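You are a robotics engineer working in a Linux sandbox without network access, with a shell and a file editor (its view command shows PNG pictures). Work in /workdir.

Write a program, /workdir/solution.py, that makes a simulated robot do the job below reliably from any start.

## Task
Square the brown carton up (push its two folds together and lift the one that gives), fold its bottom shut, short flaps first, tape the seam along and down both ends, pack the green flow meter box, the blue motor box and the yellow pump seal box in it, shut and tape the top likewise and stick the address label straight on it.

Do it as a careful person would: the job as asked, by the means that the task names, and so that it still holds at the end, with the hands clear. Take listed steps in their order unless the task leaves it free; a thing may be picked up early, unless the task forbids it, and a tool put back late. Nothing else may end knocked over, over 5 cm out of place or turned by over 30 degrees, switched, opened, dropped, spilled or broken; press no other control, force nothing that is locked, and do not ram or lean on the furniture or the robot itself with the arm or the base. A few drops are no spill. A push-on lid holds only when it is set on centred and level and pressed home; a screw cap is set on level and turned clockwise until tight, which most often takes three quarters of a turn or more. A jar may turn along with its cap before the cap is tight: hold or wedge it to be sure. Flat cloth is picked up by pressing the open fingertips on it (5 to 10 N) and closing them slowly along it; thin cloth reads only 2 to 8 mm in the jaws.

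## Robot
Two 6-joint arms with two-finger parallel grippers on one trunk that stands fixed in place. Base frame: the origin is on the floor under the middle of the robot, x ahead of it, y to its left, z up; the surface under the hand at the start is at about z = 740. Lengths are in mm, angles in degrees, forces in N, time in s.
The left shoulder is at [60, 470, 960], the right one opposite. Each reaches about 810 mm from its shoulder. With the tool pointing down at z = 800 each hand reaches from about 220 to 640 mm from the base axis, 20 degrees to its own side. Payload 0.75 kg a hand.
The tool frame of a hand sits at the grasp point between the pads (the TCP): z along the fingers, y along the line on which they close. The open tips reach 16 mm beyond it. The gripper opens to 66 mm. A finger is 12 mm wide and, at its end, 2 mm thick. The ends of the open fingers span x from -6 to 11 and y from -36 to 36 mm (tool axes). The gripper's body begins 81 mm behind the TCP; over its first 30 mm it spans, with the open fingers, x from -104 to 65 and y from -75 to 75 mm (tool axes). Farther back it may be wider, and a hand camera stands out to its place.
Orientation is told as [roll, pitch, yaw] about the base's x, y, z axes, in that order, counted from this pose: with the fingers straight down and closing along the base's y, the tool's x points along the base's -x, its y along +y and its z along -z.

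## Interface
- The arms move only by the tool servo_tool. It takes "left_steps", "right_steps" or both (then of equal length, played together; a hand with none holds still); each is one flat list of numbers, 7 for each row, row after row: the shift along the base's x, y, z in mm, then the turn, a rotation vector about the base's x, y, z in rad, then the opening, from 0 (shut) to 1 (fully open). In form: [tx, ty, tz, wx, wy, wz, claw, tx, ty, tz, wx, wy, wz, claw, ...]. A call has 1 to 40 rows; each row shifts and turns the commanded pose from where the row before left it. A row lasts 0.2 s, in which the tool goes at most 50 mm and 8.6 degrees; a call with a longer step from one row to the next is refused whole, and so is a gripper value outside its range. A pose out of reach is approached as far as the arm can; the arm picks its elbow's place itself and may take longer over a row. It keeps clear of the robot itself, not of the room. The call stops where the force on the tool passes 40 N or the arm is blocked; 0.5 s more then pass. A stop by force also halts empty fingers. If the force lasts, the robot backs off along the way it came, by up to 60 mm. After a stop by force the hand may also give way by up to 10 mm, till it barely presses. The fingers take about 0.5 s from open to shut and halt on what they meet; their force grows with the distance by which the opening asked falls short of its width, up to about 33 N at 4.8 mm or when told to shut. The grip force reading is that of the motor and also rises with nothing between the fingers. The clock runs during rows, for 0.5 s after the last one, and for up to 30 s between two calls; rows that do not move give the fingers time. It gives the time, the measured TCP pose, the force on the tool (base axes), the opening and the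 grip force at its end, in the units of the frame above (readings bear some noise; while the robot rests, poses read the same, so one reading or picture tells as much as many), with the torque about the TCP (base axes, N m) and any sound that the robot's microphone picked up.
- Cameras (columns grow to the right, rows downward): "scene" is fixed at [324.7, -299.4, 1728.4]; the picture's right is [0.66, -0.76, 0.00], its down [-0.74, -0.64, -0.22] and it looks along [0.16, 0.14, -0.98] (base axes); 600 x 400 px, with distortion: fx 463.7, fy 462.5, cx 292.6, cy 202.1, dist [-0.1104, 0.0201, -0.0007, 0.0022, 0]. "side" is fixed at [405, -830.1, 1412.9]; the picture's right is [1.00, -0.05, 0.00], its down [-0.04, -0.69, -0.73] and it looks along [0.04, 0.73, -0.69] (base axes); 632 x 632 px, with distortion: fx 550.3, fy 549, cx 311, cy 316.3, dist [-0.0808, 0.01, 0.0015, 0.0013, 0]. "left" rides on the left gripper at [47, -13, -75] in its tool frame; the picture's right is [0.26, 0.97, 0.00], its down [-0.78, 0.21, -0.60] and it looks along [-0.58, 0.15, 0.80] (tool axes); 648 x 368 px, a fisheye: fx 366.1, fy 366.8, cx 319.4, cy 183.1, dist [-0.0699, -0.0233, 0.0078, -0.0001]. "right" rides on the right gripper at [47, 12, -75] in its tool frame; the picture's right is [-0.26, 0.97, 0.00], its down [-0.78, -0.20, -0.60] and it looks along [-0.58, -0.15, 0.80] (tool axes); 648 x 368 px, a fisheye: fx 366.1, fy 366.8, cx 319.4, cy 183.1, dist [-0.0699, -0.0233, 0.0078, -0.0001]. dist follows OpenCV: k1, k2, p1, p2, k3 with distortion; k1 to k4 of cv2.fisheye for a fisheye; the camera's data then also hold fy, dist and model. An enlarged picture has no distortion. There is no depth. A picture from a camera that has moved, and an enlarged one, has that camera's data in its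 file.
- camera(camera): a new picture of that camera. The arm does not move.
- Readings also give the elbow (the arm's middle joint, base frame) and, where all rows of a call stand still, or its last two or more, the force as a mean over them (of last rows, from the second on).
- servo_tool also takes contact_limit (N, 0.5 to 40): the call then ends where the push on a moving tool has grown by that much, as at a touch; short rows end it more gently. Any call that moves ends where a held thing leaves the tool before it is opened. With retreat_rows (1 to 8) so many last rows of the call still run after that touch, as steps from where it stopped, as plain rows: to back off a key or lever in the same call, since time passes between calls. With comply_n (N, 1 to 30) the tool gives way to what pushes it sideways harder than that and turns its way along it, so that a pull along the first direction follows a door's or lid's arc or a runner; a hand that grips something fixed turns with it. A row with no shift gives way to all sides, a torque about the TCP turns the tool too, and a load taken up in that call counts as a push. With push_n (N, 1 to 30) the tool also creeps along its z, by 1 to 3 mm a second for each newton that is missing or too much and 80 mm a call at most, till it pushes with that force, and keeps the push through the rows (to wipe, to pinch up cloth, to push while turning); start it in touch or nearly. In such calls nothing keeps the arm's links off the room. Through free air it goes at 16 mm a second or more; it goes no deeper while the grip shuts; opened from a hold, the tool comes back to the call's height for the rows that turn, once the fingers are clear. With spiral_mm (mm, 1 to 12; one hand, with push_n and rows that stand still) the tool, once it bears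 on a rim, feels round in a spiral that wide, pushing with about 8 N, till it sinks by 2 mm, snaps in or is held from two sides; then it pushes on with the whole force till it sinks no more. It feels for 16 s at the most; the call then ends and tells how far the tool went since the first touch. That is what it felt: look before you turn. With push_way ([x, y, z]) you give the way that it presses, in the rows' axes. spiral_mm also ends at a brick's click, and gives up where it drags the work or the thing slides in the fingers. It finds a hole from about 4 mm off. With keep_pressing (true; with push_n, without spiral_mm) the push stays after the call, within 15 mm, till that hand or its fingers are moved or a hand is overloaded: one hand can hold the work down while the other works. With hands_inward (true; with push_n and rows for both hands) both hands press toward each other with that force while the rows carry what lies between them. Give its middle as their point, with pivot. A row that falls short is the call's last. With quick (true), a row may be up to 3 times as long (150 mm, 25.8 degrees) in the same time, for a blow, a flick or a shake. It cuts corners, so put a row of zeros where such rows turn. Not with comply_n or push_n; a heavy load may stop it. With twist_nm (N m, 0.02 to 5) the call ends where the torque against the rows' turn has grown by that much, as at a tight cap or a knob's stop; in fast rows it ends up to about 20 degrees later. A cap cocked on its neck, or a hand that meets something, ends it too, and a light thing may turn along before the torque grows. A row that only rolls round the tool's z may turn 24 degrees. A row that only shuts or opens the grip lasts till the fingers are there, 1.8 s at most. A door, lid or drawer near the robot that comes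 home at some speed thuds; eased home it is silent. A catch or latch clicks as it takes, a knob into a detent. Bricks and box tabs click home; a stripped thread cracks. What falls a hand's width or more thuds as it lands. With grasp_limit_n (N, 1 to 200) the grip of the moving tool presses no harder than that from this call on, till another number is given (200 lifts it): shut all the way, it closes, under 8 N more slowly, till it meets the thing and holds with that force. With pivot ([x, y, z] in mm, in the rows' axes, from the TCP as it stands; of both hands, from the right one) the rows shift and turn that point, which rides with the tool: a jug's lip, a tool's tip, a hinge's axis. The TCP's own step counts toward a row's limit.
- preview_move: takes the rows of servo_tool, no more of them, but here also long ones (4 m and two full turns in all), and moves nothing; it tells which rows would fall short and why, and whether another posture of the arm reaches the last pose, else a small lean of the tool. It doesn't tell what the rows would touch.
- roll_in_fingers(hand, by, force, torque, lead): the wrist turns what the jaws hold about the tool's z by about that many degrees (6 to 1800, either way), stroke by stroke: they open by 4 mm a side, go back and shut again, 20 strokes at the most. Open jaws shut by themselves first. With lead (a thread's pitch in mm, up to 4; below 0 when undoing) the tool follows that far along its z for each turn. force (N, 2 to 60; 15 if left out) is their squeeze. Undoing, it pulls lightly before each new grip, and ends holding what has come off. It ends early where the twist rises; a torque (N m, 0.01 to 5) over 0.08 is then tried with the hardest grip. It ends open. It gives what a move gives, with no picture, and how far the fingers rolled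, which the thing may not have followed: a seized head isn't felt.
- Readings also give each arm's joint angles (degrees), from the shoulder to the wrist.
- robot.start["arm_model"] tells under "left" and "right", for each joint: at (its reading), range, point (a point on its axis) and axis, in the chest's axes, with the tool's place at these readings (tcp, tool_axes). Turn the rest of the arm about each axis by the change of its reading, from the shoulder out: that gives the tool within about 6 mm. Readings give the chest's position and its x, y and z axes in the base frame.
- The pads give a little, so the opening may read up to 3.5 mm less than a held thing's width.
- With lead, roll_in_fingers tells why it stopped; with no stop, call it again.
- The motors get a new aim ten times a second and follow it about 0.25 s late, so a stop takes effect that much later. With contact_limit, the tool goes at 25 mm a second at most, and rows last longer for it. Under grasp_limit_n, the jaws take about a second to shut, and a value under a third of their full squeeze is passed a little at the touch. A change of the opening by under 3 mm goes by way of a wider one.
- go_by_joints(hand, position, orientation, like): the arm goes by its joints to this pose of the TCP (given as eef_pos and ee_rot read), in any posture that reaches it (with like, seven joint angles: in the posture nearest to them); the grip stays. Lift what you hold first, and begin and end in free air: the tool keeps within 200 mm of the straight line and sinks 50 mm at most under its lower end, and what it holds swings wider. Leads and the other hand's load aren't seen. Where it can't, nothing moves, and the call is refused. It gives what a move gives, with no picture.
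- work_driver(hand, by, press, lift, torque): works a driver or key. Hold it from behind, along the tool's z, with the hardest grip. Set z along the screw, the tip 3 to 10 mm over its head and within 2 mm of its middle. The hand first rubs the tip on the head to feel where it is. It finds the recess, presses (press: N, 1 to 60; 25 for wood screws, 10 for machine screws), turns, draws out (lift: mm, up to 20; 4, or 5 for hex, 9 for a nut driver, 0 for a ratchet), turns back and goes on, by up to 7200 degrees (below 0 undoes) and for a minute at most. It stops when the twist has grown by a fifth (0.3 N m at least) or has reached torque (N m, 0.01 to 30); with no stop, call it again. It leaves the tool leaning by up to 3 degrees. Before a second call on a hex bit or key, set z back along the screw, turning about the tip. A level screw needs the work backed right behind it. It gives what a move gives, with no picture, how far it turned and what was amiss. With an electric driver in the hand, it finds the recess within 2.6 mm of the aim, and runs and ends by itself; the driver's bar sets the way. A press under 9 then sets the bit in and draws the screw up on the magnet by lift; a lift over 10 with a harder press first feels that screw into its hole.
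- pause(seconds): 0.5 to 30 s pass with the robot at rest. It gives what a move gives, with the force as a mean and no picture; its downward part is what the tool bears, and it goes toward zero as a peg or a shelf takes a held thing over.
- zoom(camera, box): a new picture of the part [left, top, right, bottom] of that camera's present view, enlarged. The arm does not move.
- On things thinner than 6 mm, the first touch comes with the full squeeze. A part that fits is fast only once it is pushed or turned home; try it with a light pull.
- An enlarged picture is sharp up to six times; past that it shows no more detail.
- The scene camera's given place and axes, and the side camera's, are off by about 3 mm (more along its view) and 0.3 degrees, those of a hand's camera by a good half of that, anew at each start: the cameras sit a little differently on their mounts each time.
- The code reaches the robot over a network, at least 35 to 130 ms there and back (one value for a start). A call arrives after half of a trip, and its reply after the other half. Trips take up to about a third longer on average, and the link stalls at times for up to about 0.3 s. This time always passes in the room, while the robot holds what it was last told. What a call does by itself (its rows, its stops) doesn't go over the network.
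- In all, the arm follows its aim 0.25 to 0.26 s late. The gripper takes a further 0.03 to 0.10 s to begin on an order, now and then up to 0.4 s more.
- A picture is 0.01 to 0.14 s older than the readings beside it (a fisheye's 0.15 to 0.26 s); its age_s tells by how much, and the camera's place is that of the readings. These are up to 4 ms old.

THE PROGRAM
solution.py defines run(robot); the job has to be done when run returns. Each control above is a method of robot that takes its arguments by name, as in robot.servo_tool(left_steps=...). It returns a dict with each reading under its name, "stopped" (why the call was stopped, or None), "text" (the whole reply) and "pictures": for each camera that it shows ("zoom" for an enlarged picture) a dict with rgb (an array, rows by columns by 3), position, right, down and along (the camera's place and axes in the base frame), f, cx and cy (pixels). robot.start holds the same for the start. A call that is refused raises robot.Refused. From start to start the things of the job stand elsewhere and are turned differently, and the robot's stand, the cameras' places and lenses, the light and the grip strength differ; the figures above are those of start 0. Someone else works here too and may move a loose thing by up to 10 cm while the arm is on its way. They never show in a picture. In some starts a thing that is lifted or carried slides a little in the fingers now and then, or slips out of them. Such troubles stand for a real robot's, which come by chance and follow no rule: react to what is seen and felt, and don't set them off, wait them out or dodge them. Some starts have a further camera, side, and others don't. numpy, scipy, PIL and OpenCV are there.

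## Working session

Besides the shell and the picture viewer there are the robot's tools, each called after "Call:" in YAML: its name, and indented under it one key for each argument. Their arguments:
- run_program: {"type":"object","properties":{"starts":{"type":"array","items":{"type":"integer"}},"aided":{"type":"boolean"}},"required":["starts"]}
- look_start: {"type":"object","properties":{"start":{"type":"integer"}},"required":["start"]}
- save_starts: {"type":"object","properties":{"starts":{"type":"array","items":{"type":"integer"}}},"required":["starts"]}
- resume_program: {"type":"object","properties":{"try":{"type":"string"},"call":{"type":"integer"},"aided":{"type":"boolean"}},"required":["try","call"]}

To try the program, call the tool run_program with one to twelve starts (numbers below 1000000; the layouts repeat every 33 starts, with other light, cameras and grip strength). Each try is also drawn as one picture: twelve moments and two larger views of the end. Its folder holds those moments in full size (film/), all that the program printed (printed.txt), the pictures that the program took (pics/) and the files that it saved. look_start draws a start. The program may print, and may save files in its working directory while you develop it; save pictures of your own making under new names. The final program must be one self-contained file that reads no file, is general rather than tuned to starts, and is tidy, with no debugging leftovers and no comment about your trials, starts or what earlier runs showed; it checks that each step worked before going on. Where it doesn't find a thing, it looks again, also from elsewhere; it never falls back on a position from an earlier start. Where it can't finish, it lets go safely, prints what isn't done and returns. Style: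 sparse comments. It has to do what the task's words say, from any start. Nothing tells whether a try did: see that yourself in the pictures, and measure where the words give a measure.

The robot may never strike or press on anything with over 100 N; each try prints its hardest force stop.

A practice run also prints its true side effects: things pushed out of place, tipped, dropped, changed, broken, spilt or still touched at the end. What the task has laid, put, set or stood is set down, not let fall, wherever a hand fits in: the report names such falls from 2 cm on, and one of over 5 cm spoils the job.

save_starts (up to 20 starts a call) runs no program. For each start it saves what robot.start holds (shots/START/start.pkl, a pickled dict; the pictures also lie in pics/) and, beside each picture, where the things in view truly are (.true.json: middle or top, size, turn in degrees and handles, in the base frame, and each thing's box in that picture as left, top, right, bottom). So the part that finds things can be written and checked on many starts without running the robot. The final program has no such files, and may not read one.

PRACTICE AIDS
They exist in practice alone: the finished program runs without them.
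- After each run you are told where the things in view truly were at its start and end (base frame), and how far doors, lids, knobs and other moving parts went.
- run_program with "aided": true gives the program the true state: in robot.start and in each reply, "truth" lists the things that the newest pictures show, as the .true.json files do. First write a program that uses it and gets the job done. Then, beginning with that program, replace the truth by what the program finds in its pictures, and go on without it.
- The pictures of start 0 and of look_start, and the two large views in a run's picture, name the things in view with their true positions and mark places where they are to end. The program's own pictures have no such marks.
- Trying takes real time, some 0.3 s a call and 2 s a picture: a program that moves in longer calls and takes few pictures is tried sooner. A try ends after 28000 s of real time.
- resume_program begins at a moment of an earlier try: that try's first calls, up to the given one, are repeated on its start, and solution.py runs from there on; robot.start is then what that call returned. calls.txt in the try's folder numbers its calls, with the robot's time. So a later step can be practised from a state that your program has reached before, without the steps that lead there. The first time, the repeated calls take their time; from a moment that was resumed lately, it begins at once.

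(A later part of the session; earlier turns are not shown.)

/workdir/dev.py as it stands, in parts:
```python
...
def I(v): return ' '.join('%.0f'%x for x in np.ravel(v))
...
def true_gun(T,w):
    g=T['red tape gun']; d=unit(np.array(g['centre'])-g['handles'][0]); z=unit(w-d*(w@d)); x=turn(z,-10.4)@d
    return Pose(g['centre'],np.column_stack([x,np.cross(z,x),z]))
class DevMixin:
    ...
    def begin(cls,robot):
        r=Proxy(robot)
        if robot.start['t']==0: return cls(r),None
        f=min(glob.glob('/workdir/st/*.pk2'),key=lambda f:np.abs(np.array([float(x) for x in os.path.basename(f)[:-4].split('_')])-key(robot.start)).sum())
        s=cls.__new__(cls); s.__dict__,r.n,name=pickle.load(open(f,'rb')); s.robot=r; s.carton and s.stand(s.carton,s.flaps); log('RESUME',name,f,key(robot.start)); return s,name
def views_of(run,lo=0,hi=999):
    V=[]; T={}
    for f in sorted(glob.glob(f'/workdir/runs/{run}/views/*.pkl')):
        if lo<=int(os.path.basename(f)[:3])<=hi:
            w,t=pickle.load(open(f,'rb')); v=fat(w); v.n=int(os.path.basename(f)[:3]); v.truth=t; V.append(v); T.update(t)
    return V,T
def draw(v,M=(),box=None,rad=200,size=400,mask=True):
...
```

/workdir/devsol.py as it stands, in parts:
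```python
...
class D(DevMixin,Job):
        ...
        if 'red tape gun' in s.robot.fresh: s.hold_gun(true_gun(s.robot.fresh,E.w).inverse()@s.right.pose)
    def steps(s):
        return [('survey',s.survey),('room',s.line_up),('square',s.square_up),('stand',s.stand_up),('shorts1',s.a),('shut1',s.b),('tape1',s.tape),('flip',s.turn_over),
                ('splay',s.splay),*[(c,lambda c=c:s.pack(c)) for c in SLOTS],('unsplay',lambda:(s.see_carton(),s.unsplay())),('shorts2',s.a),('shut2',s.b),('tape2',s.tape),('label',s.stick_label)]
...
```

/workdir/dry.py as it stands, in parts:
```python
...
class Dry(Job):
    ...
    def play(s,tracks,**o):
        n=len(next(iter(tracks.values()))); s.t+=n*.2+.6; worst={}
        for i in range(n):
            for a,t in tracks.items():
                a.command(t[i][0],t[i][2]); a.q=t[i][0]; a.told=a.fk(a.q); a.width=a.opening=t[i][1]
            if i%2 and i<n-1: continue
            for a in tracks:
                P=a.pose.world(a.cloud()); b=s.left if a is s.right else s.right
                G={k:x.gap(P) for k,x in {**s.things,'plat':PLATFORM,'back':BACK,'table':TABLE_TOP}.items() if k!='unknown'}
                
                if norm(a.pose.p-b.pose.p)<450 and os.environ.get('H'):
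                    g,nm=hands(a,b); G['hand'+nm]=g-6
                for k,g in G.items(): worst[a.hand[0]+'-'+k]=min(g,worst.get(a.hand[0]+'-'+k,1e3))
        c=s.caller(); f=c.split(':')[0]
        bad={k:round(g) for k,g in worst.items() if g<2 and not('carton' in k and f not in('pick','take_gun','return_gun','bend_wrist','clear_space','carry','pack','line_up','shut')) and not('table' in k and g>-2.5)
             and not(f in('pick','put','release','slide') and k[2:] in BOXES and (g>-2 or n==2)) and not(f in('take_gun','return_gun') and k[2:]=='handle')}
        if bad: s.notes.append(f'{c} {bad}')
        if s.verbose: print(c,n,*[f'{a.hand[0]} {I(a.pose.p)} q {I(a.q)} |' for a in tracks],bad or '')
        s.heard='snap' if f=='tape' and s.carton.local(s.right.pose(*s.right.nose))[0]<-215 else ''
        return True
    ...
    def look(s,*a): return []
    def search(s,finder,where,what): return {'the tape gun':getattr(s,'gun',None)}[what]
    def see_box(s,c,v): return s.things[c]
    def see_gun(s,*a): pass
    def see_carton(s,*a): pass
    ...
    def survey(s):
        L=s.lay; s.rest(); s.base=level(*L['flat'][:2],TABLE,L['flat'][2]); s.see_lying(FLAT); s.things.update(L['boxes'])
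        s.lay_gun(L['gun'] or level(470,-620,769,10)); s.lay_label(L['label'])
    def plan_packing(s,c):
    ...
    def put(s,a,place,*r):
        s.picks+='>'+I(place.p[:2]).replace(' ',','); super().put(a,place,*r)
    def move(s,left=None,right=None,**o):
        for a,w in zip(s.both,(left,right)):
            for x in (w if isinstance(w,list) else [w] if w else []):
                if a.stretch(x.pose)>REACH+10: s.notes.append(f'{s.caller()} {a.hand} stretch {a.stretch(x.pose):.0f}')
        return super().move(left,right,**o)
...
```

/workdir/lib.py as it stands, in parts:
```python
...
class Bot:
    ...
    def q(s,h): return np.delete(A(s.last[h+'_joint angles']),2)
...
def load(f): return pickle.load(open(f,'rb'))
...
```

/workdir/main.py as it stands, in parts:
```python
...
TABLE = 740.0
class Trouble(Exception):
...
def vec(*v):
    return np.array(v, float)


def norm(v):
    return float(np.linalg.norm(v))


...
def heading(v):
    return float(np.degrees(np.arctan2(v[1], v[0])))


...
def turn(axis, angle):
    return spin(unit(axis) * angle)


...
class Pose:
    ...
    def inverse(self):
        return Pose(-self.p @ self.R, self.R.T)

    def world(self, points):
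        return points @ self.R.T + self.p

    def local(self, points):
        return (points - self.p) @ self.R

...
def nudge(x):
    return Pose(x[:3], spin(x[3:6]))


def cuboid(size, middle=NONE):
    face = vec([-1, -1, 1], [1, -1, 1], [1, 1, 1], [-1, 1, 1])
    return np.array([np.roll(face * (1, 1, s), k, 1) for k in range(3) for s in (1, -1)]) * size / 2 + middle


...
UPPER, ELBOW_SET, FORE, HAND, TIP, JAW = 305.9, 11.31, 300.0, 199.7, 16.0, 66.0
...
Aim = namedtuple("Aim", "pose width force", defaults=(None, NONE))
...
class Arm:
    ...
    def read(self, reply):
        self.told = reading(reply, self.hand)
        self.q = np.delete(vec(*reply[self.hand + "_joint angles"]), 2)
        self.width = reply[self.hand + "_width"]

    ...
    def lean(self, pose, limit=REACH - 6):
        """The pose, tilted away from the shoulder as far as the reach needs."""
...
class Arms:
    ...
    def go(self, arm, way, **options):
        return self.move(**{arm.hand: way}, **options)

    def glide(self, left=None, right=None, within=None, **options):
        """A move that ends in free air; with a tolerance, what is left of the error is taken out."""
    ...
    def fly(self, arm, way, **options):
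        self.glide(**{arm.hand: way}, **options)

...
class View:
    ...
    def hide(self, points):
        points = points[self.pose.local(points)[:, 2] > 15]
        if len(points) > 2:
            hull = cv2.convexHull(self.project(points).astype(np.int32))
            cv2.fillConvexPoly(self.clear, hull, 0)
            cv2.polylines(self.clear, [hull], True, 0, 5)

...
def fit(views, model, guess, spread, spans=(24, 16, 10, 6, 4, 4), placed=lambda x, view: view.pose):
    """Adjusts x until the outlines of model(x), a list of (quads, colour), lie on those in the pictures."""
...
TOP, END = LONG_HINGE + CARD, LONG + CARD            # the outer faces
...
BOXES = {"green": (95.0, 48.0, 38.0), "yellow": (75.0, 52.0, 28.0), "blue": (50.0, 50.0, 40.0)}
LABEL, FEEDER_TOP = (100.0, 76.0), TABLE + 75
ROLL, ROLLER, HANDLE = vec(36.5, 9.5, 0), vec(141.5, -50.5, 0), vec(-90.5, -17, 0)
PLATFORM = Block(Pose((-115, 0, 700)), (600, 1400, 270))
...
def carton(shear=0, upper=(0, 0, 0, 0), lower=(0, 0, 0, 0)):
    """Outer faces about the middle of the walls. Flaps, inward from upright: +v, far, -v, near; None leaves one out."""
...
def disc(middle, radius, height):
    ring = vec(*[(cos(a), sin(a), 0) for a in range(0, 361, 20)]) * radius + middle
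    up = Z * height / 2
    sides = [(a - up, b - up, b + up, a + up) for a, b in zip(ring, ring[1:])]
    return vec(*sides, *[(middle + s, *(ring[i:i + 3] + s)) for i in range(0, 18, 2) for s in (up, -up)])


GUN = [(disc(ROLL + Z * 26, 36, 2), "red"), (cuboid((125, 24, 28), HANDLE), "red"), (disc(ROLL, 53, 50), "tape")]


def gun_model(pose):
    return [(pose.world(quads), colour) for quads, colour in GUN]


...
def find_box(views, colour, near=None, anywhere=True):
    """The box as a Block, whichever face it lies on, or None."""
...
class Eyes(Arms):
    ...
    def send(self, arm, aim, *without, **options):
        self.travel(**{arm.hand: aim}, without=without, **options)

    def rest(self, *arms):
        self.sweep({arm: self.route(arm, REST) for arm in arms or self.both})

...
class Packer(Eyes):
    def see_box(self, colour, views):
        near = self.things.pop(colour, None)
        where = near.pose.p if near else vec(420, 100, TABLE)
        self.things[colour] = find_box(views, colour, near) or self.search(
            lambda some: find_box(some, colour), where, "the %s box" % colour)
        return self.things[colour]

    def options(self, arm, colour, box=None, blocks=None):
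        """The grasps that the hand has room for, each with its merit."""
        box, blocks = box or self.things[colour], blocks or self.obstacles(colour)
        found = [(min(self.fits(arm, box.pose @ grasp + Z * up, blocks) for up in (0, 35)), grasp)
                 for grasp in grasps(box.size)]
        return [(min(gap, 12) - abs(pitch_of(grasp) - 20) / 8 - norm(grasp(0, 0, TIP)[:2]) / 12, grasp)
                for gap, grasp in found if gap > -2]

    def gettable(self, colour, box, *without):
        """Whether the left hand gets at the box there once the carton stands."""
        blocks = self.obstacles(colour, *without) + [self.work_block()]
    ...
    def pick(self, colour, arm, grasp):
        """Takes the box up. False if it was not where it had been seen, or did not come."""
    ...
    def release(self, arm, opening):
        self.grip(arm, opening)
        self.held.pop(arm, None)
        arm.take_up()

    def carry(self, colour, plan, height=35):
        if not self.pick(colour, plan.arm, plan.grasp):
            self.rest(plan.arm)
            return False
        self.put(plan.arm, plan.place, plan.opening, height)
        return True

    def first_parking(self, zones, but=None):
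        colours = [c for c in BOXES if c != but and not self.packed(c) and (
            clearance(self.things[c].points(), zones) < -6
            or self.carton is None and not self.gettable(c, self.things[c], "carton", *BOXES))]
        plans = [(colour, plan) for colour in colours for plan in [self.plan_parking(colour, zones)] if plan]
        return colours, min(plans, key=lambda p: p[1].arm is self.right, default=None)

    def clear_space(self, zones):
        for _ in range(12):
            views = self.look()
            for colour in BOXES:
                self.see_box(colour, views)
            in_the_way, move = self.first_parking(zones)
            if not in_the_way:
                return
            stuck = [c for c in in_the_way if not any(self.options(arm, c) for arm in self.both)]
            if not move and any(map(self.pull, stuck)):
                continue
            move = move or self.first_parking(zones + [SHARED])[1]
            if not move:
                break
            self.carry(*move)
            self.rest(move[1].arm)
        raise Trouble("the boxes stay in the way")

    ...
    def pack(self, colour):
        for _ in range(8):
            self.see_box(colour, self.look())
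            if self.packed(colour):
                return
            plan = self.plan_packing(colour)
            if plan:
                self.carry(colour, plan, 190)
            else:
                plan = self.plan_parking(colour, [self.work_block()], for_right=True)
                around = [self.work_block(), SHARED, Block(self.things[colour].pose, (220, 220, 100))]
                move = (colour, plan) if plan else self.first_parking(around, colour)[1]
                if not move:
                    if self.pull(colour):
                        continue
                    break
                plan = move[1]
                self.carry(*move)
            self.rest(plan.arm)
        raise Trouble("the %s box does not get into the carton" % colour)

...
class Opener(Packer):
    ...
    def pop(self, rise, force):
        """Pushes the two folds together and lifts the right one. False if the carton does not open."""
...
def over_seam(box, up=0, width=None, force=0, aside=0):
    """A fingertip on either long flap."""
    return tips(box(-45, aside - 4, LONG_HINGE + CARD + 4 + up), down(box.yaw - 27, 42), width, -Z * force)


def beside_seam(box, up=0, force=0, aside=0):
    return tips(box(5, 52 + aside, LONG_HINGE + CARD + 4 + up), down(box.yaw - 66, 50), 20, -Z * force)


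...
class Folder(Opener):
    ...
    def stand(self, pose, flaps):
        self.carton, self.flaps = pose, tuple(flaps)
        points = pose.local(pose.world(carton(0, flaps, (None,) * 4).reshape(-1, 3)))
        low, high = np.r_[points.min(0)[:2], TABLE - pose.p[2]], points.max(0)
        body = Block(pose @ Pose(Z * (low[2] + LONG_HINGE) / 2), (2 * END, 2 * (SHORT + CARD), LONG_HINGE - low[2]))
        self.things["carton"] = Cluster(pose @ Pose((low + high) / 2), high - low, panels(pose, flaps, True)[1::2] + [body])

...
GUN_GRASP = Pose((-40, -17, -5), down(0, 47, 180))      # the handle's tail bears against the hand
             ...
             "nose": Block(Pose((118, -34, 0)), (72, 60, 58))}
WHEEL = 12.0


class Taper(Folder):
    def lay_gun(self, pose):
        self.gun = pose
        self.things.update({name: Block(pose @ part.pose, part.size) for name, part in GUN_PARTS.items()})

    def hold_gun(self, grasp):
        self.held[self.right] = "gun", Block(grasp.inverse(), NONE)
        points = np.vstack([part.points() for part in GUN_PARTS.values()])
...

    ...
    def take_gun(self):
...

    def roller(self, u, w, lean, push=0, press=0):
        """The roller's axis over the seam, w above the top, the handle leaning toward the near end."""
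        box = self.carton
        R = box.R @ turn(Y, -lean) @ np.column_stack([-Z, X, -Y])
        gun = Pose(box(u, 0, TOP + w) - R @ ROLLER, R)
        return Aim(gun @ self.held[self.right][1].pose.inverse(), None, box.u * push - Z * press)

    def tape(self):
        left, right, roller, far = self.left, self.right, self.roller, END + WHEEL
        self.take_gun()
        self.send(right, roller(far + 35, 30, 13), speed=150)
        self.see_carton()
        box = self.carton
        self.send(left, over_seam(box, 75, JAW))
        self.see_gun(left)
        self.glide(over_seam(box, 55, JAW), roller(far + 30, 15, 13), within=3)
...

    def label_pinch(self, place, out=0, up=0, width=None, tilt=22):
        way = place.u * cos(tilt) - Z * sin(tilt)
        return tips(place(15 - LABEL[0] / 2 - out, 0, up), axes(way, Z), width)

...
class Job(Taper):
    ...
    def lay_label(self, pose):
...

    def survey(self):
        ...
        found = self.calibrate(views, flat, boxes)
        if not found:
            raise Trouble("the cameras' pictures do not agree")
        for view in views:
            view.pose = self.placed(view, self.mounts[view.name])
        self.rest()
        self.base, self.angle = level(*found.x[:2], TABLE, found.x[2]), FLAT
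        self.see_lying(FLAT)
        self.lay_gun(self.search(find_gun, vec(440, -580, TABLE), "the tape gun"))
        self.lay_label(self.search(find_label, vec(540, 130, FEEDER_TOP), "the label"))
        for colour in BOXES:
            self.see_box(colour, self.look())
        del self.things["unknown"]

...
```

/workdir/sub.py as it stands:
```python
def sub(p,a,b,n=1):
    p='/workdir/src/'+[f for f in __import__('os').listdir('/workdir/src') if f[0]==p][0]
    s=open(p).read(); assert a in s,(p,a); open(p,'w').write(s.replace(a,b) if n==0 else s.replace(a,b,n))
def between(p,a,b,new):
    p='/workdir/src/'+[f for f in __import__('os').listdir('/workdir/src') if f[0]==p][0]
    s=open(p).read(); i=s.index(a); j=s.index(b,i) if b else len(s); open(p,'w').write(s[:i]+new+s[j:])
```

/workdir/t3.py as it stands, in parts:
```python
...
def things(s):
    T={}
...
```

View /workdir/v/s.png

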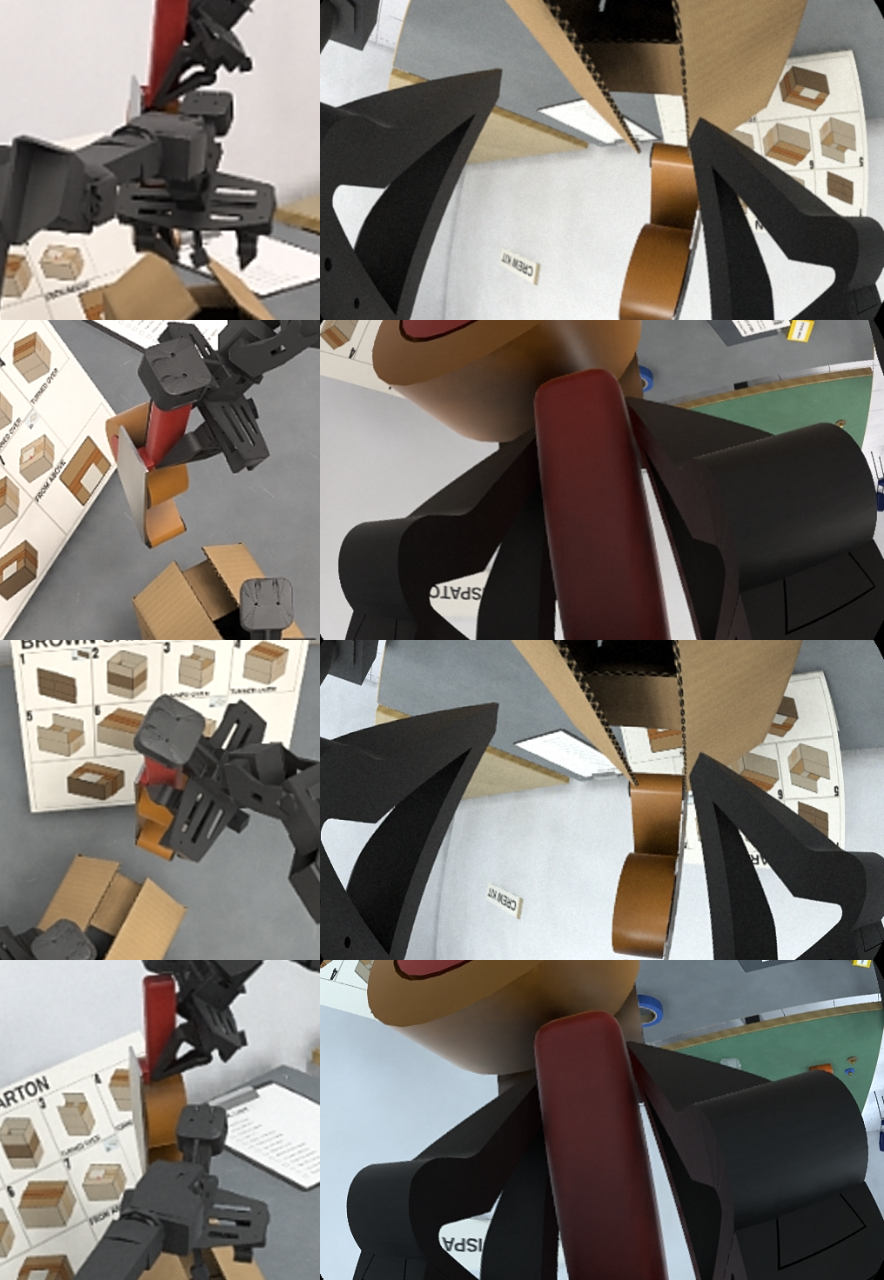

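```bash
cd /workdir; python3 - <<'E'
from sub import *
between('d','GUN = [(disc','def gun_model','''WEB = vec([[27, -43, -25], [139, -63, -25], [139, -63, 25], [27, -43, 25]])
GUN = [(disc(ROLL + Z * 26, 36, 2), "red"), (cuboid((125, 24, 28), HANDLE), "red"),
       (np.vstack([disc(ROLL, 53, 50), disc(ROLLER, WHEEL, 50), WEB]), "tape")]


''')
sub('i','WHEEL = 12.0\n','')
sub('d','ROLL, ROLLER, HANDLE = vec(36.5, 9.5, 0), vec(141.5, -50.5, 0), vec(-90.5, -17, 0)','ROLL, ROLLER, HANDLE, WHEEL = vec(36.5, 9.5, 0), vec(141.5, -50.5, 0), vec(-90.5, -17, 0), 12.0')
E
./mk; cat > t20.py <<'E'
from dev import *
rows=[]
NOM=Pose(GUN_GRASP.p, turn(Y, -4) @ GUN_GRASP.R)
for run,a,b in (('073_start3',221,224),('073_start3',227,230),('073_start5',226,229),('073_start5',232,235)):
    V,T=views_of(run,a,b); v=V[0]; E=v.est['right']@NOM.inverse(); B=v.est['carton']; G=true_gun(T,E.w)
    f=lambda G:I([*(B.local(G(*ROLLER))-(0,0,TOP)),np.degrees(np.arctan2(G.u@B.u,-G.u[2])),np.degrees(np.arcsin(G.w[2])),heading(G.w*-1)-B.yaw-90])
    P=lambda x:E@Pose(GUN_GRASP.p)@nudge(x)@Pose(-GUN_GRASP.p)
    print(run,'true',f(G),'nom',f(E))
    for nm,W in (('L',V[2:3]),('R',V[3:]),('F',V[:2]),('LR',V[2:]),('LF',V[:3]),('all',V)):
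        r=fit(W,lambda x:gun_model(P(x)),np.zeros(6),(4,2,4,2,6,2)); print('   ',nm,f(P(r.x)),'x',r.x,'%.2f %.0f'%(r.share,r.length))
        if nm=='LF': M=gun_model(P(r.x))
    if a in(227,232): rows+=[np.hstack([draw(V[0],M,E(40,-20,0),190,368),draw(V[2],M)]),np.hstack([draw(V[1],M,E(40,-20,0),190,368),draw(V[3],M)])]
cv2.imwrite('v/s.png',np.vstack(rows))
E
./py t20.py
```

```text
073_start3 true 150 13 37 13 -2 1 nom 152 3 29 13 -0 -0
    L 163 6 36 16 -1 0 x [-6.06  1.8   1.61 -0.08  1.33  3.21] 0.66 978
    R 153 10 31 13 -2 1 x [-1.08  0.56  0.2  -0.31  2.38  0.14] 0.35 126
    F 155 3 28 14 -1 1 x [ 1.39 -0.42  2.71 -0.46  0.98  1.02] 0.40 397
    LR 159 6 38 15 -2 0 x [-7.77  0.66  1.75  0.02  1.46  2.4 ] 0.54 991
    LF 157 7 24 14 -2 0 x [ 5.43  0.59  1.7  -0.04  1.67  1.02] 0.49 1242
    all 156 7 27 13 -2 0 x [ 3.3   1.21  1.87 -0.05  1.74  0.64] 0.45 1331
073_start3 true 151 -1 14 13 -0 -0 nom 153 -11 7 13 2 -1
    L 157 -7 16 15 1 -1 x [-8.99  0.86 -0.03 -0.01  1.06  1.67] 0.51 212
    R 154 -7 8 13 1 -0 x [-1.11  0.74  0.27 -0.25  1.49  0.27] 0.36 133
    F 155 -12 7 14 1 -1 x [ 0.26 -0.05  3.34 -0.23  0.92  0.87] 0.32 396
    LR 154 -6 8 13 0 -1 x [-1.19  0.73 -0.07  0.08  1.48  0.27] 0.29 240
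    LF 151 -6 17 13 2 -0 x [-9.95  0.63 -3.46 -0.49  0.33 -0.13] 0.34 577
    all 155 -7 7 13 1 -0 x [-0.02  0.82 -0.69 -0.36  1.27  0.56] 0.27 570
073_start5 true 154 -9 31 12 3 -1 nom 154 1 30 13 -0 0
    L 166 -9 29 16 1 -2 x [ 2.26  1.94  5.75  1.93 -1.84  3.24] 0.66 1071
    R 153 -4 31 13 1 -1 x [-1.56  0.17  1.34  0.38 -1.34 -0.09] 0.43 158
    F 154 -14 31 13 4 -1 x [ 0.02  0.46  1.5  -0.06 -4.32  0.04] 0.36 182
    LR 163 -9 30 16 1 -2 x [ 0.74  0.81  5.6   1.89 -1.93  2.72] 0.53 1058
    LF 152 -14 34 13 4 -2 x [-3.41  0.93  1.81  1.54 -4.45 -0.28] 0.52 1201
    all 155 -14 27 13 4 -3 x [ 3.29  1.05  2.05  1.74 -4.42 -0.03] 0.51 1345
073_start5 true 151 1 13 13 -0 -0 nom 150 10 12 14 -3 1
    L 151 2 15 14 -0 0 x [-3.21  0.35 -0.27 -0.07 -2.6   0.61] 0.45 175
    R 150 9 13 14 -3 1 x [-1.13  0.16  1.65  0.03  0.1   0.02] 0.39 146
    F 150 5 12 14 -1 1 x [-0.25  0.22 -0.98 -0.29 -2.06  0.03] 0.30 337
    LR 148 6 16 13 -3 -0 x [-3.76  0.51  2.77  1.02 -0.49 -0.43] 0.41 311
    LF 149 4 16 13 -1 1 x [-3.73  0.4  -0.81 -0.59 -2.2  -0.2 ] 0.32 484
    all 149 3 16 13 -1 0 x [-3.45  0.73 -0.52  0.05 -2.36 -0.28] 0.33 621
```

View /workdir/v/s.png

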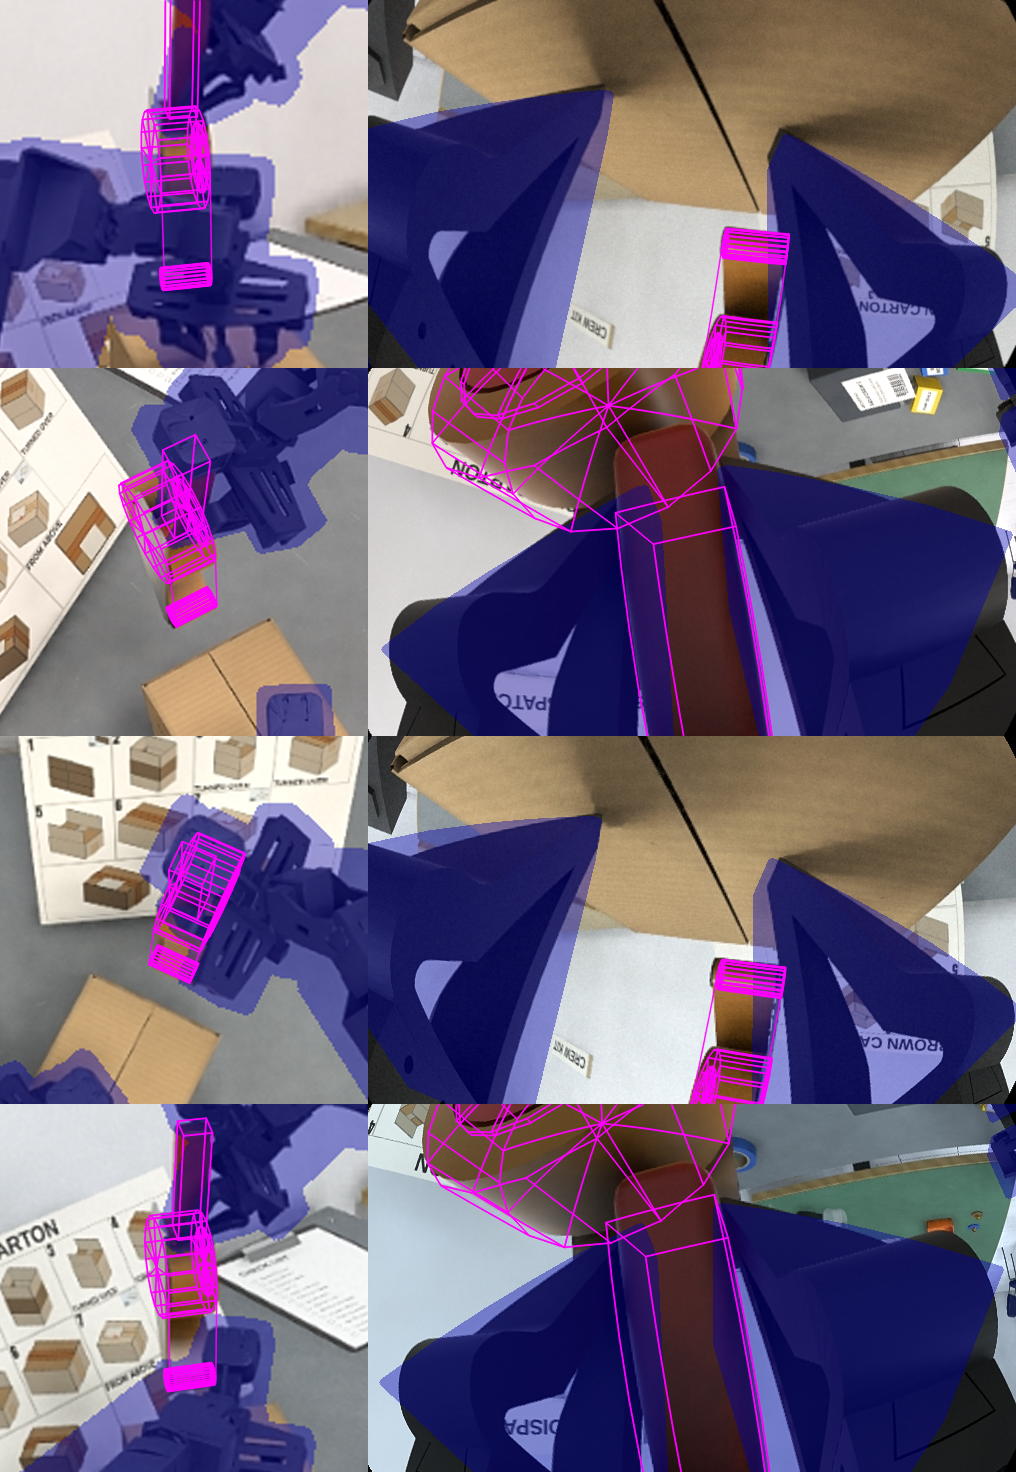

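```bash
cd /workdir; python3 - <<'E'
from sub import *
between('i','    def see_gun','    def roller','''    def see_gun(self):
        """Finds from the left hand's picture how the gun sits in the right."""
        grasp = self.held[self.right][1].pose.inverse()

        def pose(x):
            return self.right.pose @ grasp.inverse() @ Pose(grasp.p) @ nudge(x) @ Pose(-grasp.p)

        found = fit([self.view("left")], lambda x: gun_model(pose(x)), np.zeros(6), (7, 1, 3, 1.2, 6, 0.6),
                    (40, 28, 18, 12, 7, 4, 4))
        if found.share > 0.35 and found.length > 120:
            self.hold_gun(pose(found.x).inverse() @ self.right.pose)

    def return_gun(self):
        arm = self.right
        pose = self.gun_home @ self.held[arm][1].pose.inverse()
        self.send(arm, Aim(pose + Z * 60), speed=170)
        self.fly(arm, Aim(pose + Z * 25), within=4)
        self.go(arm, Aim(pose, None, -Z * 5), speed=40)
        self.release(arm, JAW)
        self.lay_gun(self.gun_home)
        self.fly(arm, Aim(pose + Z * 90), speed=100)

''')
between('i','    def tape(self)','    def label_pinch','''    def roll(self, start, end, force):
        """Rolls from one (u, w, lean) to another, harder while the tape is not heard to unroll. False if it never is."""
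        start, end = vec(*start), vec(*end)
        length, done, gain = norm((end - start)[:2]), 0, 1.0
        while True:
            self.heard = ""
            self.go(self.right, self.roller(*start + (end - start) * done / length, *vec(*force) * gain), speed=40)
            sticks = "rip" in self.heard
            if done >= length and (sticks or gain > 1.6):
                return sticks
            done = min(done + (24 if sticks or gain > 1.6 else 5), max(length, done + 2))
            gain += 0.22 * (not sticks and gain <= 1.6)

    def lay_strip(self):
        """One strip from the far end over the seam to the near end. False if it did not stick all along."""
        left, right, roller, far = self.left, self.right, self.roller, END + WHEEL
        self.send(right, roller(far + 35, 30, 13), speed=170)
        self.see_carton()
        box = self.carton
        self.send(left, over_seam(box, 75, JAW, aside=15))
        self.see_gun()
        self.glide(over_seam(box, 55, JAW), roller(far + 30, 20, 13), within=3)
        self.go(left, [over_seam(box, 40), over_seam(box, 15, JAW, 6), over_seam(box, 0, 50, 11)], speed=60)
        self.see_gun()
        self.fly(right, [roller(far + 30, -55, 13), roller(far + 18, -55, 13)], within=2.5)
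        stuck = [self.roll((far, -55, 13), (far, -7, 13), (-5, 0))]
        self.go(right, [roller(far, 2, 13, -4), roller(far - 4, 9, 14, -2, 3), roller(END, WHEEL, 14, -1, 6)], speed=30)
        stuck += [self.roll((93, WHEEL, 14), (45, WHEEL, 15), (-1, 8))]
        self.fly(left, [over_seam(box, 25), over_seam(box, 40, aside=110), beside_seam(box, 30, aside=40),
                        beside_seam(box, 15)])
        self.go(left, beside_seam(box, force=11), speed=60)
        stuck += [self.roll((25, WHEEL, 20), (-95, WHEEL, 40), (-1.5, 7))]
        self.go(right, [roller(-END - 4, WHEEL, 42, -2, 3), roller(-far - 8, 6, 46, -2, 1), roller(-far - 14, -8, 51, -1, 1),
                        roller(-far - 8, -16, 54, 0, 1)], speed=35)
        stuck += [self.roll((-far, -18, 55), (-far, -54, 55), (5.5, 1))]
        self.heard = ""
        for out in range(25, 170, 20):
            self.go(right, roller(-far - out, min(-48 + out * 0.6, 20), 45), speed=50)
            if "snap" in self.heard:
                break
        else:
            raise Trouble("the tape does not come off the gun")
        self.glide([beside_seam(box, 25), beside_seam(box, 60, aside=100)], [roller(-far - 70, 40, 40), roller(-far - 30, 90, 30)])
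        self.stand(box, (90, 90, 90, 90))
        return all(stuck)

    def tape(self):
        self.take_gun()
        stuck = self.lay_strip()
        self.rest(self.left)
        self.return_gun()
        self.rest(self.right)

''')
sub('j','''        self.lay_gun(self.search(find_gun, vec(440, -580, TABLE), "the tape gun"))
''','''        self.gun_home = self.search(find_gun, vec(440, -580, TABLE), "the tape gun")
        self.lay_gun(self.gun_home)
''')
between('f','    def see_box','    def options','''    def see_box(self, colour, views):
        near = self.things.pop(colour, None)
        where = near.pose.p if near else vec(420, 100, TABLE)

        def finder(some):
            for view, quad in itertools.product(some, self.shell()):
                if np.cross(quad[3] - quad[0], quad[1] - quad[0]) @ (view.pose.p - quad[0]) > 0:
                    view.hide(quad)
            return find_box(some, colour, near)

        self.things[colour] = finder(views) or self.search(finder, where, "the %s box" % colour)
        return self.things[colour]

    def shell(self):
        return [] if self.carton is None else self.carton.world(carton(0, self.flaps, (None,) * 4))

''')
between('f','    def carry','    def first_parking','''    def carry(self, colour, plan, height=35):
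        arm = plan.arm
        try:
            if self.pick(colour, arm, plan.grasp):
                self.put(arm, plan.place, plan.opening, height)
        except Slipped:
            self.release(arm, plan.opening)
            self.fly(arm, Aim(arm.lean(Pose((*arm.pose.p[:2], max(arm.pose.p[2], TABLE + height + 60)), arm.pose.R))))
            self.see_box(colour, self.look())
        self.rest(arm)

''')
sub('f','''            self.carry(*move)
            self.rest(move[1].arm)
''','''            self.carry(*move)
''')
sub('f','''                plan = move[1]
                self.carry(*move)
            self.rest(plan.arm)
''','''                self.carry(*move)
''')
s=open('/workdir/devsol.py').read()
i=s.index('    def see_gun'); j=s.index('    def steps')
open('/workdir/devsol.py','w').write(s[:i]+s[j:])
s=open('/workdir/dev.py').read()
s=s.replace("s.robot=r; s.carton and","s.robot=r; s.__dict__.setdefault('gun_home',s.gun); s.carton and")
open('/workdir/dev.py','w').write(s)
s=open('/workdir/chk.py').read()
s=s.replace("s.carton and s.stand","s.__dict__.setdefault('gun_home',s.gun); s.carton and s.stand")
open('/workdir/chk.py','w').write(s)
s=open('/workdir/dry.py').read()
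s=s.replace("s.heard='snap' if f=='tape' and s.carton.local(s.right.pose(*s.right.nose))[0]<-215 else ''","s.heard='snap' if f=='lay_strip' and s.carton.local(s.right.pose(*s.right.nose))[0]<-215 else 'rip'")
s=s.replace("s.lay_label(L['label'])","s.lay_label(L['label']); s.gun_home=s.gun")
open('/workdir/dry.py','w').write(s)
E
./mk; cp devsol.py solution.py; echo tape2 > stop.txt; H=1 ./py chk.py 569 2>&1 | tail -20; cat > t21.py <<'E'
from dev import *
f=glob.glob('st/569*.pk2')[0]
s=Job.__new__(Job); s.__dict__,n,name=pickle.load(open(f,'rb'))
V,T=views_of('075_start3',340,341)
print([float(np.cross(q[3]-q[0],q[1]-q[0])@(q.mean(0)-s.carton.p))>0 for q in s.shell()])
for c in BOXES:
    if c=='green': del s.things[c]
    b=s.see_box(c,V); print(c,I(b.pose.p),b.pose.yaw,b.size,[ (t['centre'],t['yaw']) for k,t in T.items() if k.startswith(c)])
E
./py t21.py
```

```text
FLAPS 52 86 52 86 true []
t
301.59999999999997
crease_longs:1505 {'l-hand:fin4-/fin-6': -5}
crease_longs:1506 {'r-hand:fin-4/fin4-': -3}
take_gun:1629 {'r-table': -7}
roll:1675 {'r-green': 1}
[True, True, True, True, True, True, True, True]
green 472 -125 759 147.29258441728788 [95. 48. 38.] [([473.0, -118.0, 766.0], -32.0)]
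yellow 447 277 754 -115.91946127831359 [75. 52. 28.] [([450.0, 281.0, 754.0], -116.0)]
blue 412 174 760 170.83004594164643 [50. 50. 40.] [([414.0, 177.0, 760.0], 81.0)]
```

Call:
resume_program:
  try: "075_start3"
  call: 357
  aided: true

```text
start 3: the program ran to its end; ended at 828 s after 161 calls; force stops 0; side effects: none; picture: runs/076_start3/film.png
truly, at the start (base frame, mm): brown carton middle [455.0, -151.0, 742.0], turned -90.0 degrees; green flow meter box middle [321.0, 191.0, 759.0], turned 165.0 degrees; brown carton inside top [410.0, -151.0, 823.0], turned -90.0 degrees; blue motor box middle [414.0, 177.0, 760.0], turned 81.0 degrees; yellow pump seal box middle [555.0, 5.0, 754.0], turned -178.0 degrees; address label middle [518.0, 160.0, 815.0], turned -90.0 degrees; brown carton back wall middle [455.0, -311.0, 751.0], turned to 178.0 degrees (shut 90.0, open 0.0); brown carton back top flap middle [546.0, -311.0, 751.0], turned to 0.0 degrees (shut 90.0, open 0.0); brown carton back bottom flap middle [363.0, -311.0, 751.0], turned to 0.0 degrees (shut 90.0, open 0.0); brown carton right bottom flap middle [367.0, -336.0, 745.0], turned to -0.0 degrees (shut 90.0, open 0.0); brown carton left wall middle [455.0, -126.0, 748.0], turned to 2.0 degrees (shut 90.0, open 0.0); brown carton front top flap middle [546.0, -151.0, 742.0], turned to 0.0 degrees (shut 90.0, open 0.0); brown carton front bottom flap middle [363.0, -151.0, 742.0], turned to 0.0 degrees (shut 90.0, open 0.0); brown carton left top flap middle [542.0, -126.0, 748.0], turned to 0.0 degrees (shut 90.0, open 0.0); brown carton left bottom flap middle [367.0, -126.0, 748.0], turned to 0.0 degrees (shut 90.0, open 0.0); label feeder middle [551.0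, 160.0, 777.0], turned -90.0 degrees
truly, at the end (base frame, mm): brown carton middle [432.0, -58.0, 792.0], turned -25.0 degrees; yellow pump seal box middle [417.0, -186.0, 761.0], turned -25.0 degrees; address label middle [518.0, 160.0, 815.0], turned -90.0 degrees; red tape gun middle [420.0, -614.0, 769.0], turned 35.0 degrees; brown carton back wall middle [363.0, -207.0, 792.0], turned to 89.9 degrees (shut 90.0, open 0.0); brown carton back top flap middle [376.0, -178.0, 869.0], turned to 50.2 degrees (shut 90.0, open 0.0); brown carton right wall middle [494.0, -177.0, 792.0], turned to 90.1 degrees (shut 90.0, open 0.0); brown carton right top flap middle [457.0, -160.0, 841.0], turned to 87.3 degrees (shut 90.0, open 0.0)
truly, parts that move: brown carton back wall turns from 90 (shut) to 0 (open) degrees: 178 at the start, 89.9 to 178 on the way, 89.9 at the end; brown carton back top flap turns from 90 (shut) to 0 (open) degrees: 0 at the start, -26.2 to 90.3 on the way, 50.2 at the end; brown carton back bottom flap turns from 90 (shut) to 0 (open) degrees: 0 at the start, 0 to 90 on the way, 90 at the end; brown carton right bottom flap turns from 90 (shut) to 0 (open) degrees: -0 at the start, -0 to 89.9 on the way, 89.7 at the end; brown carton left wall turns from 90 (shut) to 0 (open) degrees: 2 at the start, 2 to 90.1 on the way, 90.1 at the end; brown carton front top flap turns from 90 (shut) to 0 (open) degrees: 0 at the start, -28 to 90.3 on the way, 50.6 at the end; brown carton front bottom flap turns from 90 (shut) to 0 (open) degrees: 0 at the start, 0 to 90.2 on the way, 90 at the end; brown carton left top flap turns from 90 (shut) to 0 (open) degrees: 0 at the start, 0 to 128.9 on the way, 87.3 at the end
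tape2 Slipped('a thing slipped out of the fingers') [1717, 1685, 811]
```

```bash
cd /workdir; W=250 ./rl 076 3 | grep -v '^ \|^Trace' | sed 's/ [a-z]b=90//g; s/lw=90//; s/t90//' | awk '/MARK yellow/{p=1} p||/MARK|STOP|release|search/' | cut -c1-190
```

```text
#371 588s release:1075 L 319 156 778 e -2 2 -2 r0 w66 f2 F 0 0 -2 | c 402 -124 792 y-32  ft=-28  
#397 635s release:1075 R 390 -87 798 e 1 -3 1 r0 w59 f0 F 0 0 -2 | c 402 -124 792 y-32  bt=-26 ft=-28  
MARK blue 402 t 645
#416 667s release:1075 L 313 164 766 e -2 1 2 r0 w66 f3 F 0 0 -2 | c 402 -124 792 y-32  ft=-28  
#434 698s release:1075 R 392 -160 790 e -3 2 2 r0 w61 f6 F 0 0 -2 | c 402 -124 792 y-32  bt=-26  
MARK yellow 439 t 705
#442 710s unsplay:1578 L 457 31 905 e -4 -2 2 r0 w0 f12 | R 334 -282 907 e -0 -2 -3 r0 w0 f4 | c 402 -124 792 y-32  bt=-26 ft=-28  
#443 711s unsplay:1579 L 444 11 898 e 2 1 1 r0 w0 f12 | R 347 -262 900 e 0 0 2 r1 w0 f7 | c 402 -124 792 y-32  bt=-26 ft=-28  
#444 712s unsplay:1581 L 436 -2 906 e -2 -2 -3 r0 w0 f5 F -1 -1 0 | R 355 -248 908 e -0 1 1 r0 w0 f6 F 1 1 0 | c 402 -124 792 y-32  bt=-25 ft=-22  
#445 713s unsplay:1581 L 426 -17 915 e -6 -5 -4 r1 w0 f6 F -2 -3 0 | R 365 -233 917 e 0 0 -0 r0 w0 f10 F 2 3 0 | c 400 -130 792 y-26  bt=-8 ft=-11  
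#446 714s unsplay:1581 L 415 -35 918 e -5 -3 -3 r1 w0 f15 F -2 -3 -1 | R 376 -215 920 e 1 -0 -1 r0 w0 f10 F 2 3 -1 | c 400 -130 792 y-25  bt=11 ft=6  
#447 716s unsplay:1582 L 445 12 953 e 2 1 -4 r1 w0 f7 | R 346 -262 955 e -1 0 -1 r0 w0 f6 | c 400 -130 792 y-25  ft=-7  
MARK unsplay 448 t 717
#449 721s a:5 L 318 590 1044 e -4 1 3 r1 w0 f9 | R 318 -590 1044 e 0 -0 4 r0 w0 f4 | C 434 -56 792 y-25 
#452 727s fold_shorts:1487 L 262 -80 979 e -1 -2 -1 r0 w0 f14 | R 520 -181 981 e 1 5 -1 r1 w0 f10 | c 400 -130 792 y-25  ft=-7  
#453 728s fold_shorts:1488 L 269 -83 919 e 3 0 1 r0 w0 f4 | R 514 -178 921 e 0 -4 -2 r1 w0 f4 | c 400 -130 792 y-25  ft=-7  
#454 729s fold_shorts:1488 R 514 -178 921 e -0 0 -0 r0 w0 f8 | c 400 -130 792 y-25  ft=-7  
#455 730s fold_shorts:1490 L 285 -91 919 e 3 2 2 r1 w0 f16 F 1 -1 0 | R 497 -171 921 e -1 1 -1 r1 w0 f16 F -1 1 0 | c 397 -129 792 y-25  ft=-7 lt=3  rt=6 
#456 731s fold_shorts:1490 L 300 -98 917 e 1 1 2 r0 w0 f20 F 4 -2 -1 | R 483 -164 919 e -5 1 -2 r1 w0 f16 F -4 2 -1 | c 396 -130 792 y-25  ft=-7 lt=17  rt=20 
#457 732s fold_shorts:1490 L 318 -106 908 e -1 0 2 r1 w0 f18 F 3 -2 -3 | R 466 -156 910 e -3 -1 -1 r1 w0 f14 F -3 2 -3 | c 396 -130 792 y-26  ft=-7 lt=35  rt=34 
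#458 733s fold_shorts:1490 L 334 -113 889 e -1 1 3 r0 w0 f16 F 2 -1 -4 | R 451 -149 891 e -3 -2 1 r1 w0 f7 F -2 1 -4 | c 396 -130 792 y-26  ft=-7 lt=57  rt=55 
#459 734s fold_shorts:1490 L 341 -117 861 e -1 2 0 r0 w0 f8 F 0 -0 -5 | R 445 -147 862 e -4 -1 -0 r1 w0 f6 F -0 0 -5 | c 396 -130 792 y-26  ft=-7 lt=89  rt=82 
#460 735s fold_shorts:1490 L 333 -113 841 e -4 5 -4 r1 w0 f16 F -2 1 -5 | R 456 -152 841 e -3 -3 -2 r1 w0 f13 F 2 -1 -5 | c 396 -130 792 y-26  ft=-7 lt=119  rt=106 
#461 736s fold_shorts:1490 L 326 -110 834 e -3 4 -2 r1 w0 f21 F -4 2 -6 | R 464 -155 834 e -0 -5 -2 r1 w0 f15 F 4 -2 -6 | c 396 -130 792 y-26  ft=-7 lt=129  rt=120 
#463 744s fold_shorts:1492 L 341 -117 891 e -1 2 -1 r1 w0 f20 | R 445 -147 892 e -1 -2 -1 r1 w0 f12 | c 396 -130 792 y-26  ft=-7 lt=77  rt=73 
#464 745s fold_shorts:1493 L 341 -117 976 e -2 0 -4 r0 w0 f15 | R 445 -147 977 e -1 -2 1 r0 w0 f6 | c 396 -130 792 y-26  ft=-7 lt=77  rt=73 
#465 752s a:5 L 318 590 1044 e 1 -1 5 r0 w0 f9 | R 318 -590 1044 e -3 -0 1 r1 w0 f7 | C 432 -56 792 y-26 
MARK shorts2 466 t 753
#469 761s crease_longs:1500 L 409 -25 991 e -2 -1 1 r0 w0 f11 | c 396 -130 792 y-26  ft=-7 lt=77  rt=73 
#470 764s crease_longs:1501 R 382 -156 972 e 1 3 -2 r0 w66 f11 | c 396 -130 792 y-26  ft=-7 lt=77  rt=73 
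#471 766s crease_longs:1502 L 396 -53 956 e 2 2 0 r0 w0 f12 | R 382 -156 897 e -2 -3 -1 r0 w66 f4 | c 396 -130 792 y-26  ft=-7 lt=77  rt=73 
#472 766s crease_longs:1502 R 382 -156 897 e -0 -0 1 r0 w66 f9 | c 396 -130 792 y-26  ft=-7 lt=77  rt=73 
#473 768s crease_longs:1503 R 382 -156 856 e -1 -1 1 r0 w66 f7 F 0 0 -3 | c 396 -130 792 y-26  ft=-7 lt=88  rt=88 
#474 769s crease_longs:1505 L 396 -53 941 e 2 1 8 r1 w0 f14 F 0 0 -1 | c 396 -130 792 y-26  ft=-2 lt=88  rt=88 
#475 770s crease_longs:1505 L 392 -63 941 e 0 -2 7 r1 w0 f10 F -1 -2 -4 | c 396 -130 792 y-26  ft=8 lt=88  rt=88 
#476 770s crease_longs:1505 L 386 -76 938 e -6 -3 1 r1 w0 f11 F -1 -2 -4 | c 396 -130 792 y-26  ft=23 lt=88  rt=88 
#477 772s crease_longs:1505 L 379 -91 931 e -5 -3 -2 r1 w0 f12 F -1 -2 -4 | c 396 -130 792 y-26  ft=36 lt=88  rt=88 
#478 772s crease_longs:1505 L 373 -104 921 e -4 -1 -3 r1 w0 f13 F -1 -2 -4 | c 396 -130 792 y-26  ft=46 lt=88  rt=88 
#479 775s crease_longs:1506 R 348 -228 987 e 2 -1 2 r1 w66 f9 | c 396 -130 792 y-26  ft=46 lt=87  rt=87 
#480 776s crease_longs:1508 L 369 -114 910 e -4 -0 -3 r1 w0 f15 F -1 -1 -4 | c 396 -130 792 y-26  ft=54 lt=87  rt=88 
#481 777s crease_longs:1508 L 366 -122 898 e -1 0 -0 r1 w0 f17 F -0 -1 -4 | c 397 -132 792 y-25  ft=61 lt=88  rt=88 
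#482 780s crease_longs:1509 R 391 -214 956 e 1 0 -1 r0 w0 f8 | c 397 -132 792 y-25  ft=61 lt=88  rt=88 
#483 781s crease_longs:1511 R 391 -214 941 e -1 1 1 r0 w0 f9 F 0 0 -1 | c 397 -132 792 y-25  ft=61 lt=88  rt=88 
#484 782s crease_longs:1511 R 396 -203 941 e -1 2 -0 r1 w0 f5 F 1 2 -4 | c 397 -132 792 y-25  bt=7 ft=61 lt=88  rt=88 
#485 783s crease_longs:1511 R 402 -190 938 e -1 2 0 r1 w0 f4 F 1 2 -4 | c 397 -132 792 y-25  bt=15 ft=61 lt=88  rt=88 
#486 784s crease_longs:1511 R 409 -176 931 e -0 2 -0 r0 w0 f11 F 1 2 -4 | c 397 -132 792 y-25  bt=27 ft=61 lt=88  rt=88 
#487 785s crease_longs:1511 R 415 -163 921 e -1 2 -0 r1 w0 f10 F 1 2 -4 | c 397 -132 792 y-25  bt=39 ft=61 lt=88  rt=88 
#488 786s crease_longs:1511 R 419 -153 910 e -2 0 0 r1 w0 f4 F 1 1 -4 | c 397 -132 792 y-25  bt=46 ft=61 lt=88  rt=88 
#489 787s crease_longs:1511 R 422 -144 898 e -2 -0 2 r1 w0 f5 F 0 1 -4 | c 398 -132 792 y-25  bt=54 ft=61 lt=88  rt=88 
#491 793s crease_longs:1513 L 403 -32 955 e -1 0 0 r0 w0 f13 | R 378 -232 957 e -1 1 2 r0 w0 f6 | c 398 -132 792 y-25  bt=26 ft=34 lt=85  rt=86 
#492 794s press_longs:1519 L 395 -50 920 e -2 1 2 r0 w0 f11 | R 387 -214 922 e -2 0 -4 r0 w0 f5 | c 398 -132 792 y-25  bt=26 ft=34 lt=85  rt=86 
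#493 795s press_longs:1519 R 387 -214 922 e 0 -1 4 r1 w0 f5 | c 398 -132 792 y-25  bt=26 ft=34 lt=85  rt=86 
#494 796s press_longs:1519 R 387 -214 922 e 1 0 -0 r0 w0 f5 | c 398 -132 792 y-25  bt=26 ft=34 lt=85  rt=86 
#495 796s press_longs:1521 L 389 -61 912 e -5 -2 -2 r1 w0 f13 F -0 -1 -1 | R 392 -203 914 e -2 -1 -2 r1 w0 f9 F 0 1 -1 | c 398 -132 792 y-25  bt=28 ft=34 lt=85  rt=86 
#496 798s press_longs:1521 L 385 -72 905 e -1 -0 -3 r1 w0 f16 F -1 -1 -2 | R 397 -192 907 e -2 -2 -2 r1 w0 f10 F 1 1 -2 | c 398 -132 792 y-25  bt=39 ft=43 lt=86  rt=87 
#497 798s press_longs:1521 L 380 -80 896 e -1 1 -3 r1 w0 f16 F -1 -2 -4 | R 401 -184 898 e -2 -2 -2 r0 w0 f10 F 1 2 -4 | c 398 -132 792 y-25  bt=50 ft=57 lt=88  rt=88 
#498 799s press_longs:1521 L 377 -87 886 e 0 2 -5 r1 w0 f13 F -1 -1 -6 | R 404 -177 888 e -2 -2 -3 r0 w0 f11 F 1 1 -6 | c 398 -132 792 y-25  bt=63 ft=72 lt=89  rt=89 
#499 800s press_longs:1521 L 375 -91 874 e 1 3 -8 r1 w0 f15 F -0 -1 -6 | R 407 -172 876 e -2 -2 -3 r1 w0 f8 F 0 1 -6 | c 398 -132 792 y-25  bt=77 ft=89 lt=90  rt=90 
#500 801s press_longs:1521 L 374 -93 863 e 4 2 1 r1 w0 f14 F 0 0 -8 | R 408 -170 865 e -3 -2 -5 r1 w0 f7 F 0 0 -8 | c 398 -132 792 y-25  bt=90 ft=90 lt=90  rt=90 
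#502 807s press_longs:1523 L 407 -24 955 e 3 1 -4 r0 w0 f15 | R 375 -239 957 e -1 -1 -1 r0 w0 f9 | c 398 -132 792 y-25  bt=50 ft=51 lt=87  rt=87 
#503 812s b:6 L 318 590 1044 e -4 -4 4 r0 w0 f8 | R 318 -590 1044 e -2 1 2 r0 w0 f6 | C 432 -58 792 y-25 
FLAPS 52 84 52 85 true []
MARK shut2 506 t 813
#507 818s take_gun:1615 R 412 -596 854 e -0 1 -6 r0 w66 f3 | c 398 -132 792 y-25  bt=50 rt=87 
#510 820s take_gun:1620 R 410 -603 814 e 2 -1 3 r1 w66 f7 | c 398 -132 792 y-25  bt=50 rt=87 
#511 821s take_gun:1621 R 410 -603 804 e -1 -0 -0 r0 w66 f7 | c 398 -132 792 y-25  bt=50 rt=87 
#512 822s take_gun:1622 R 410 -603 764 e -0 -0 0 r0 w66 f8 | c 398 -132 792 y-25  bt=50 
#513 823s take_gun:1623 R 410 -603 764 e 1 2 0 r0 w22 f6 | c 398 -132 792 y-25  bt=50 
#514 825s take_gun:1629 R 410 -603 789 e -0 4 1 r1 w22 f15 | c 398 -132 792 y-25  bt=50 rt=87 
#515 826s take_gun:1630 R 410 -603 854 e 2 2 4 r0 w25 f10 | c 398 -132 792 y-25  bt=50 rt=87 
#516 827s lay_strip:1685 R 530 -193 1062 e -103 -407 -197 r139 w0 f10 | c 398 -132 792 y-25  bt=50 rt=87 STOP stopped in row 3 (right hand): the held thing left the tool; the commanded pose 
main.Slipped: a thing slipped out of the fingers
```

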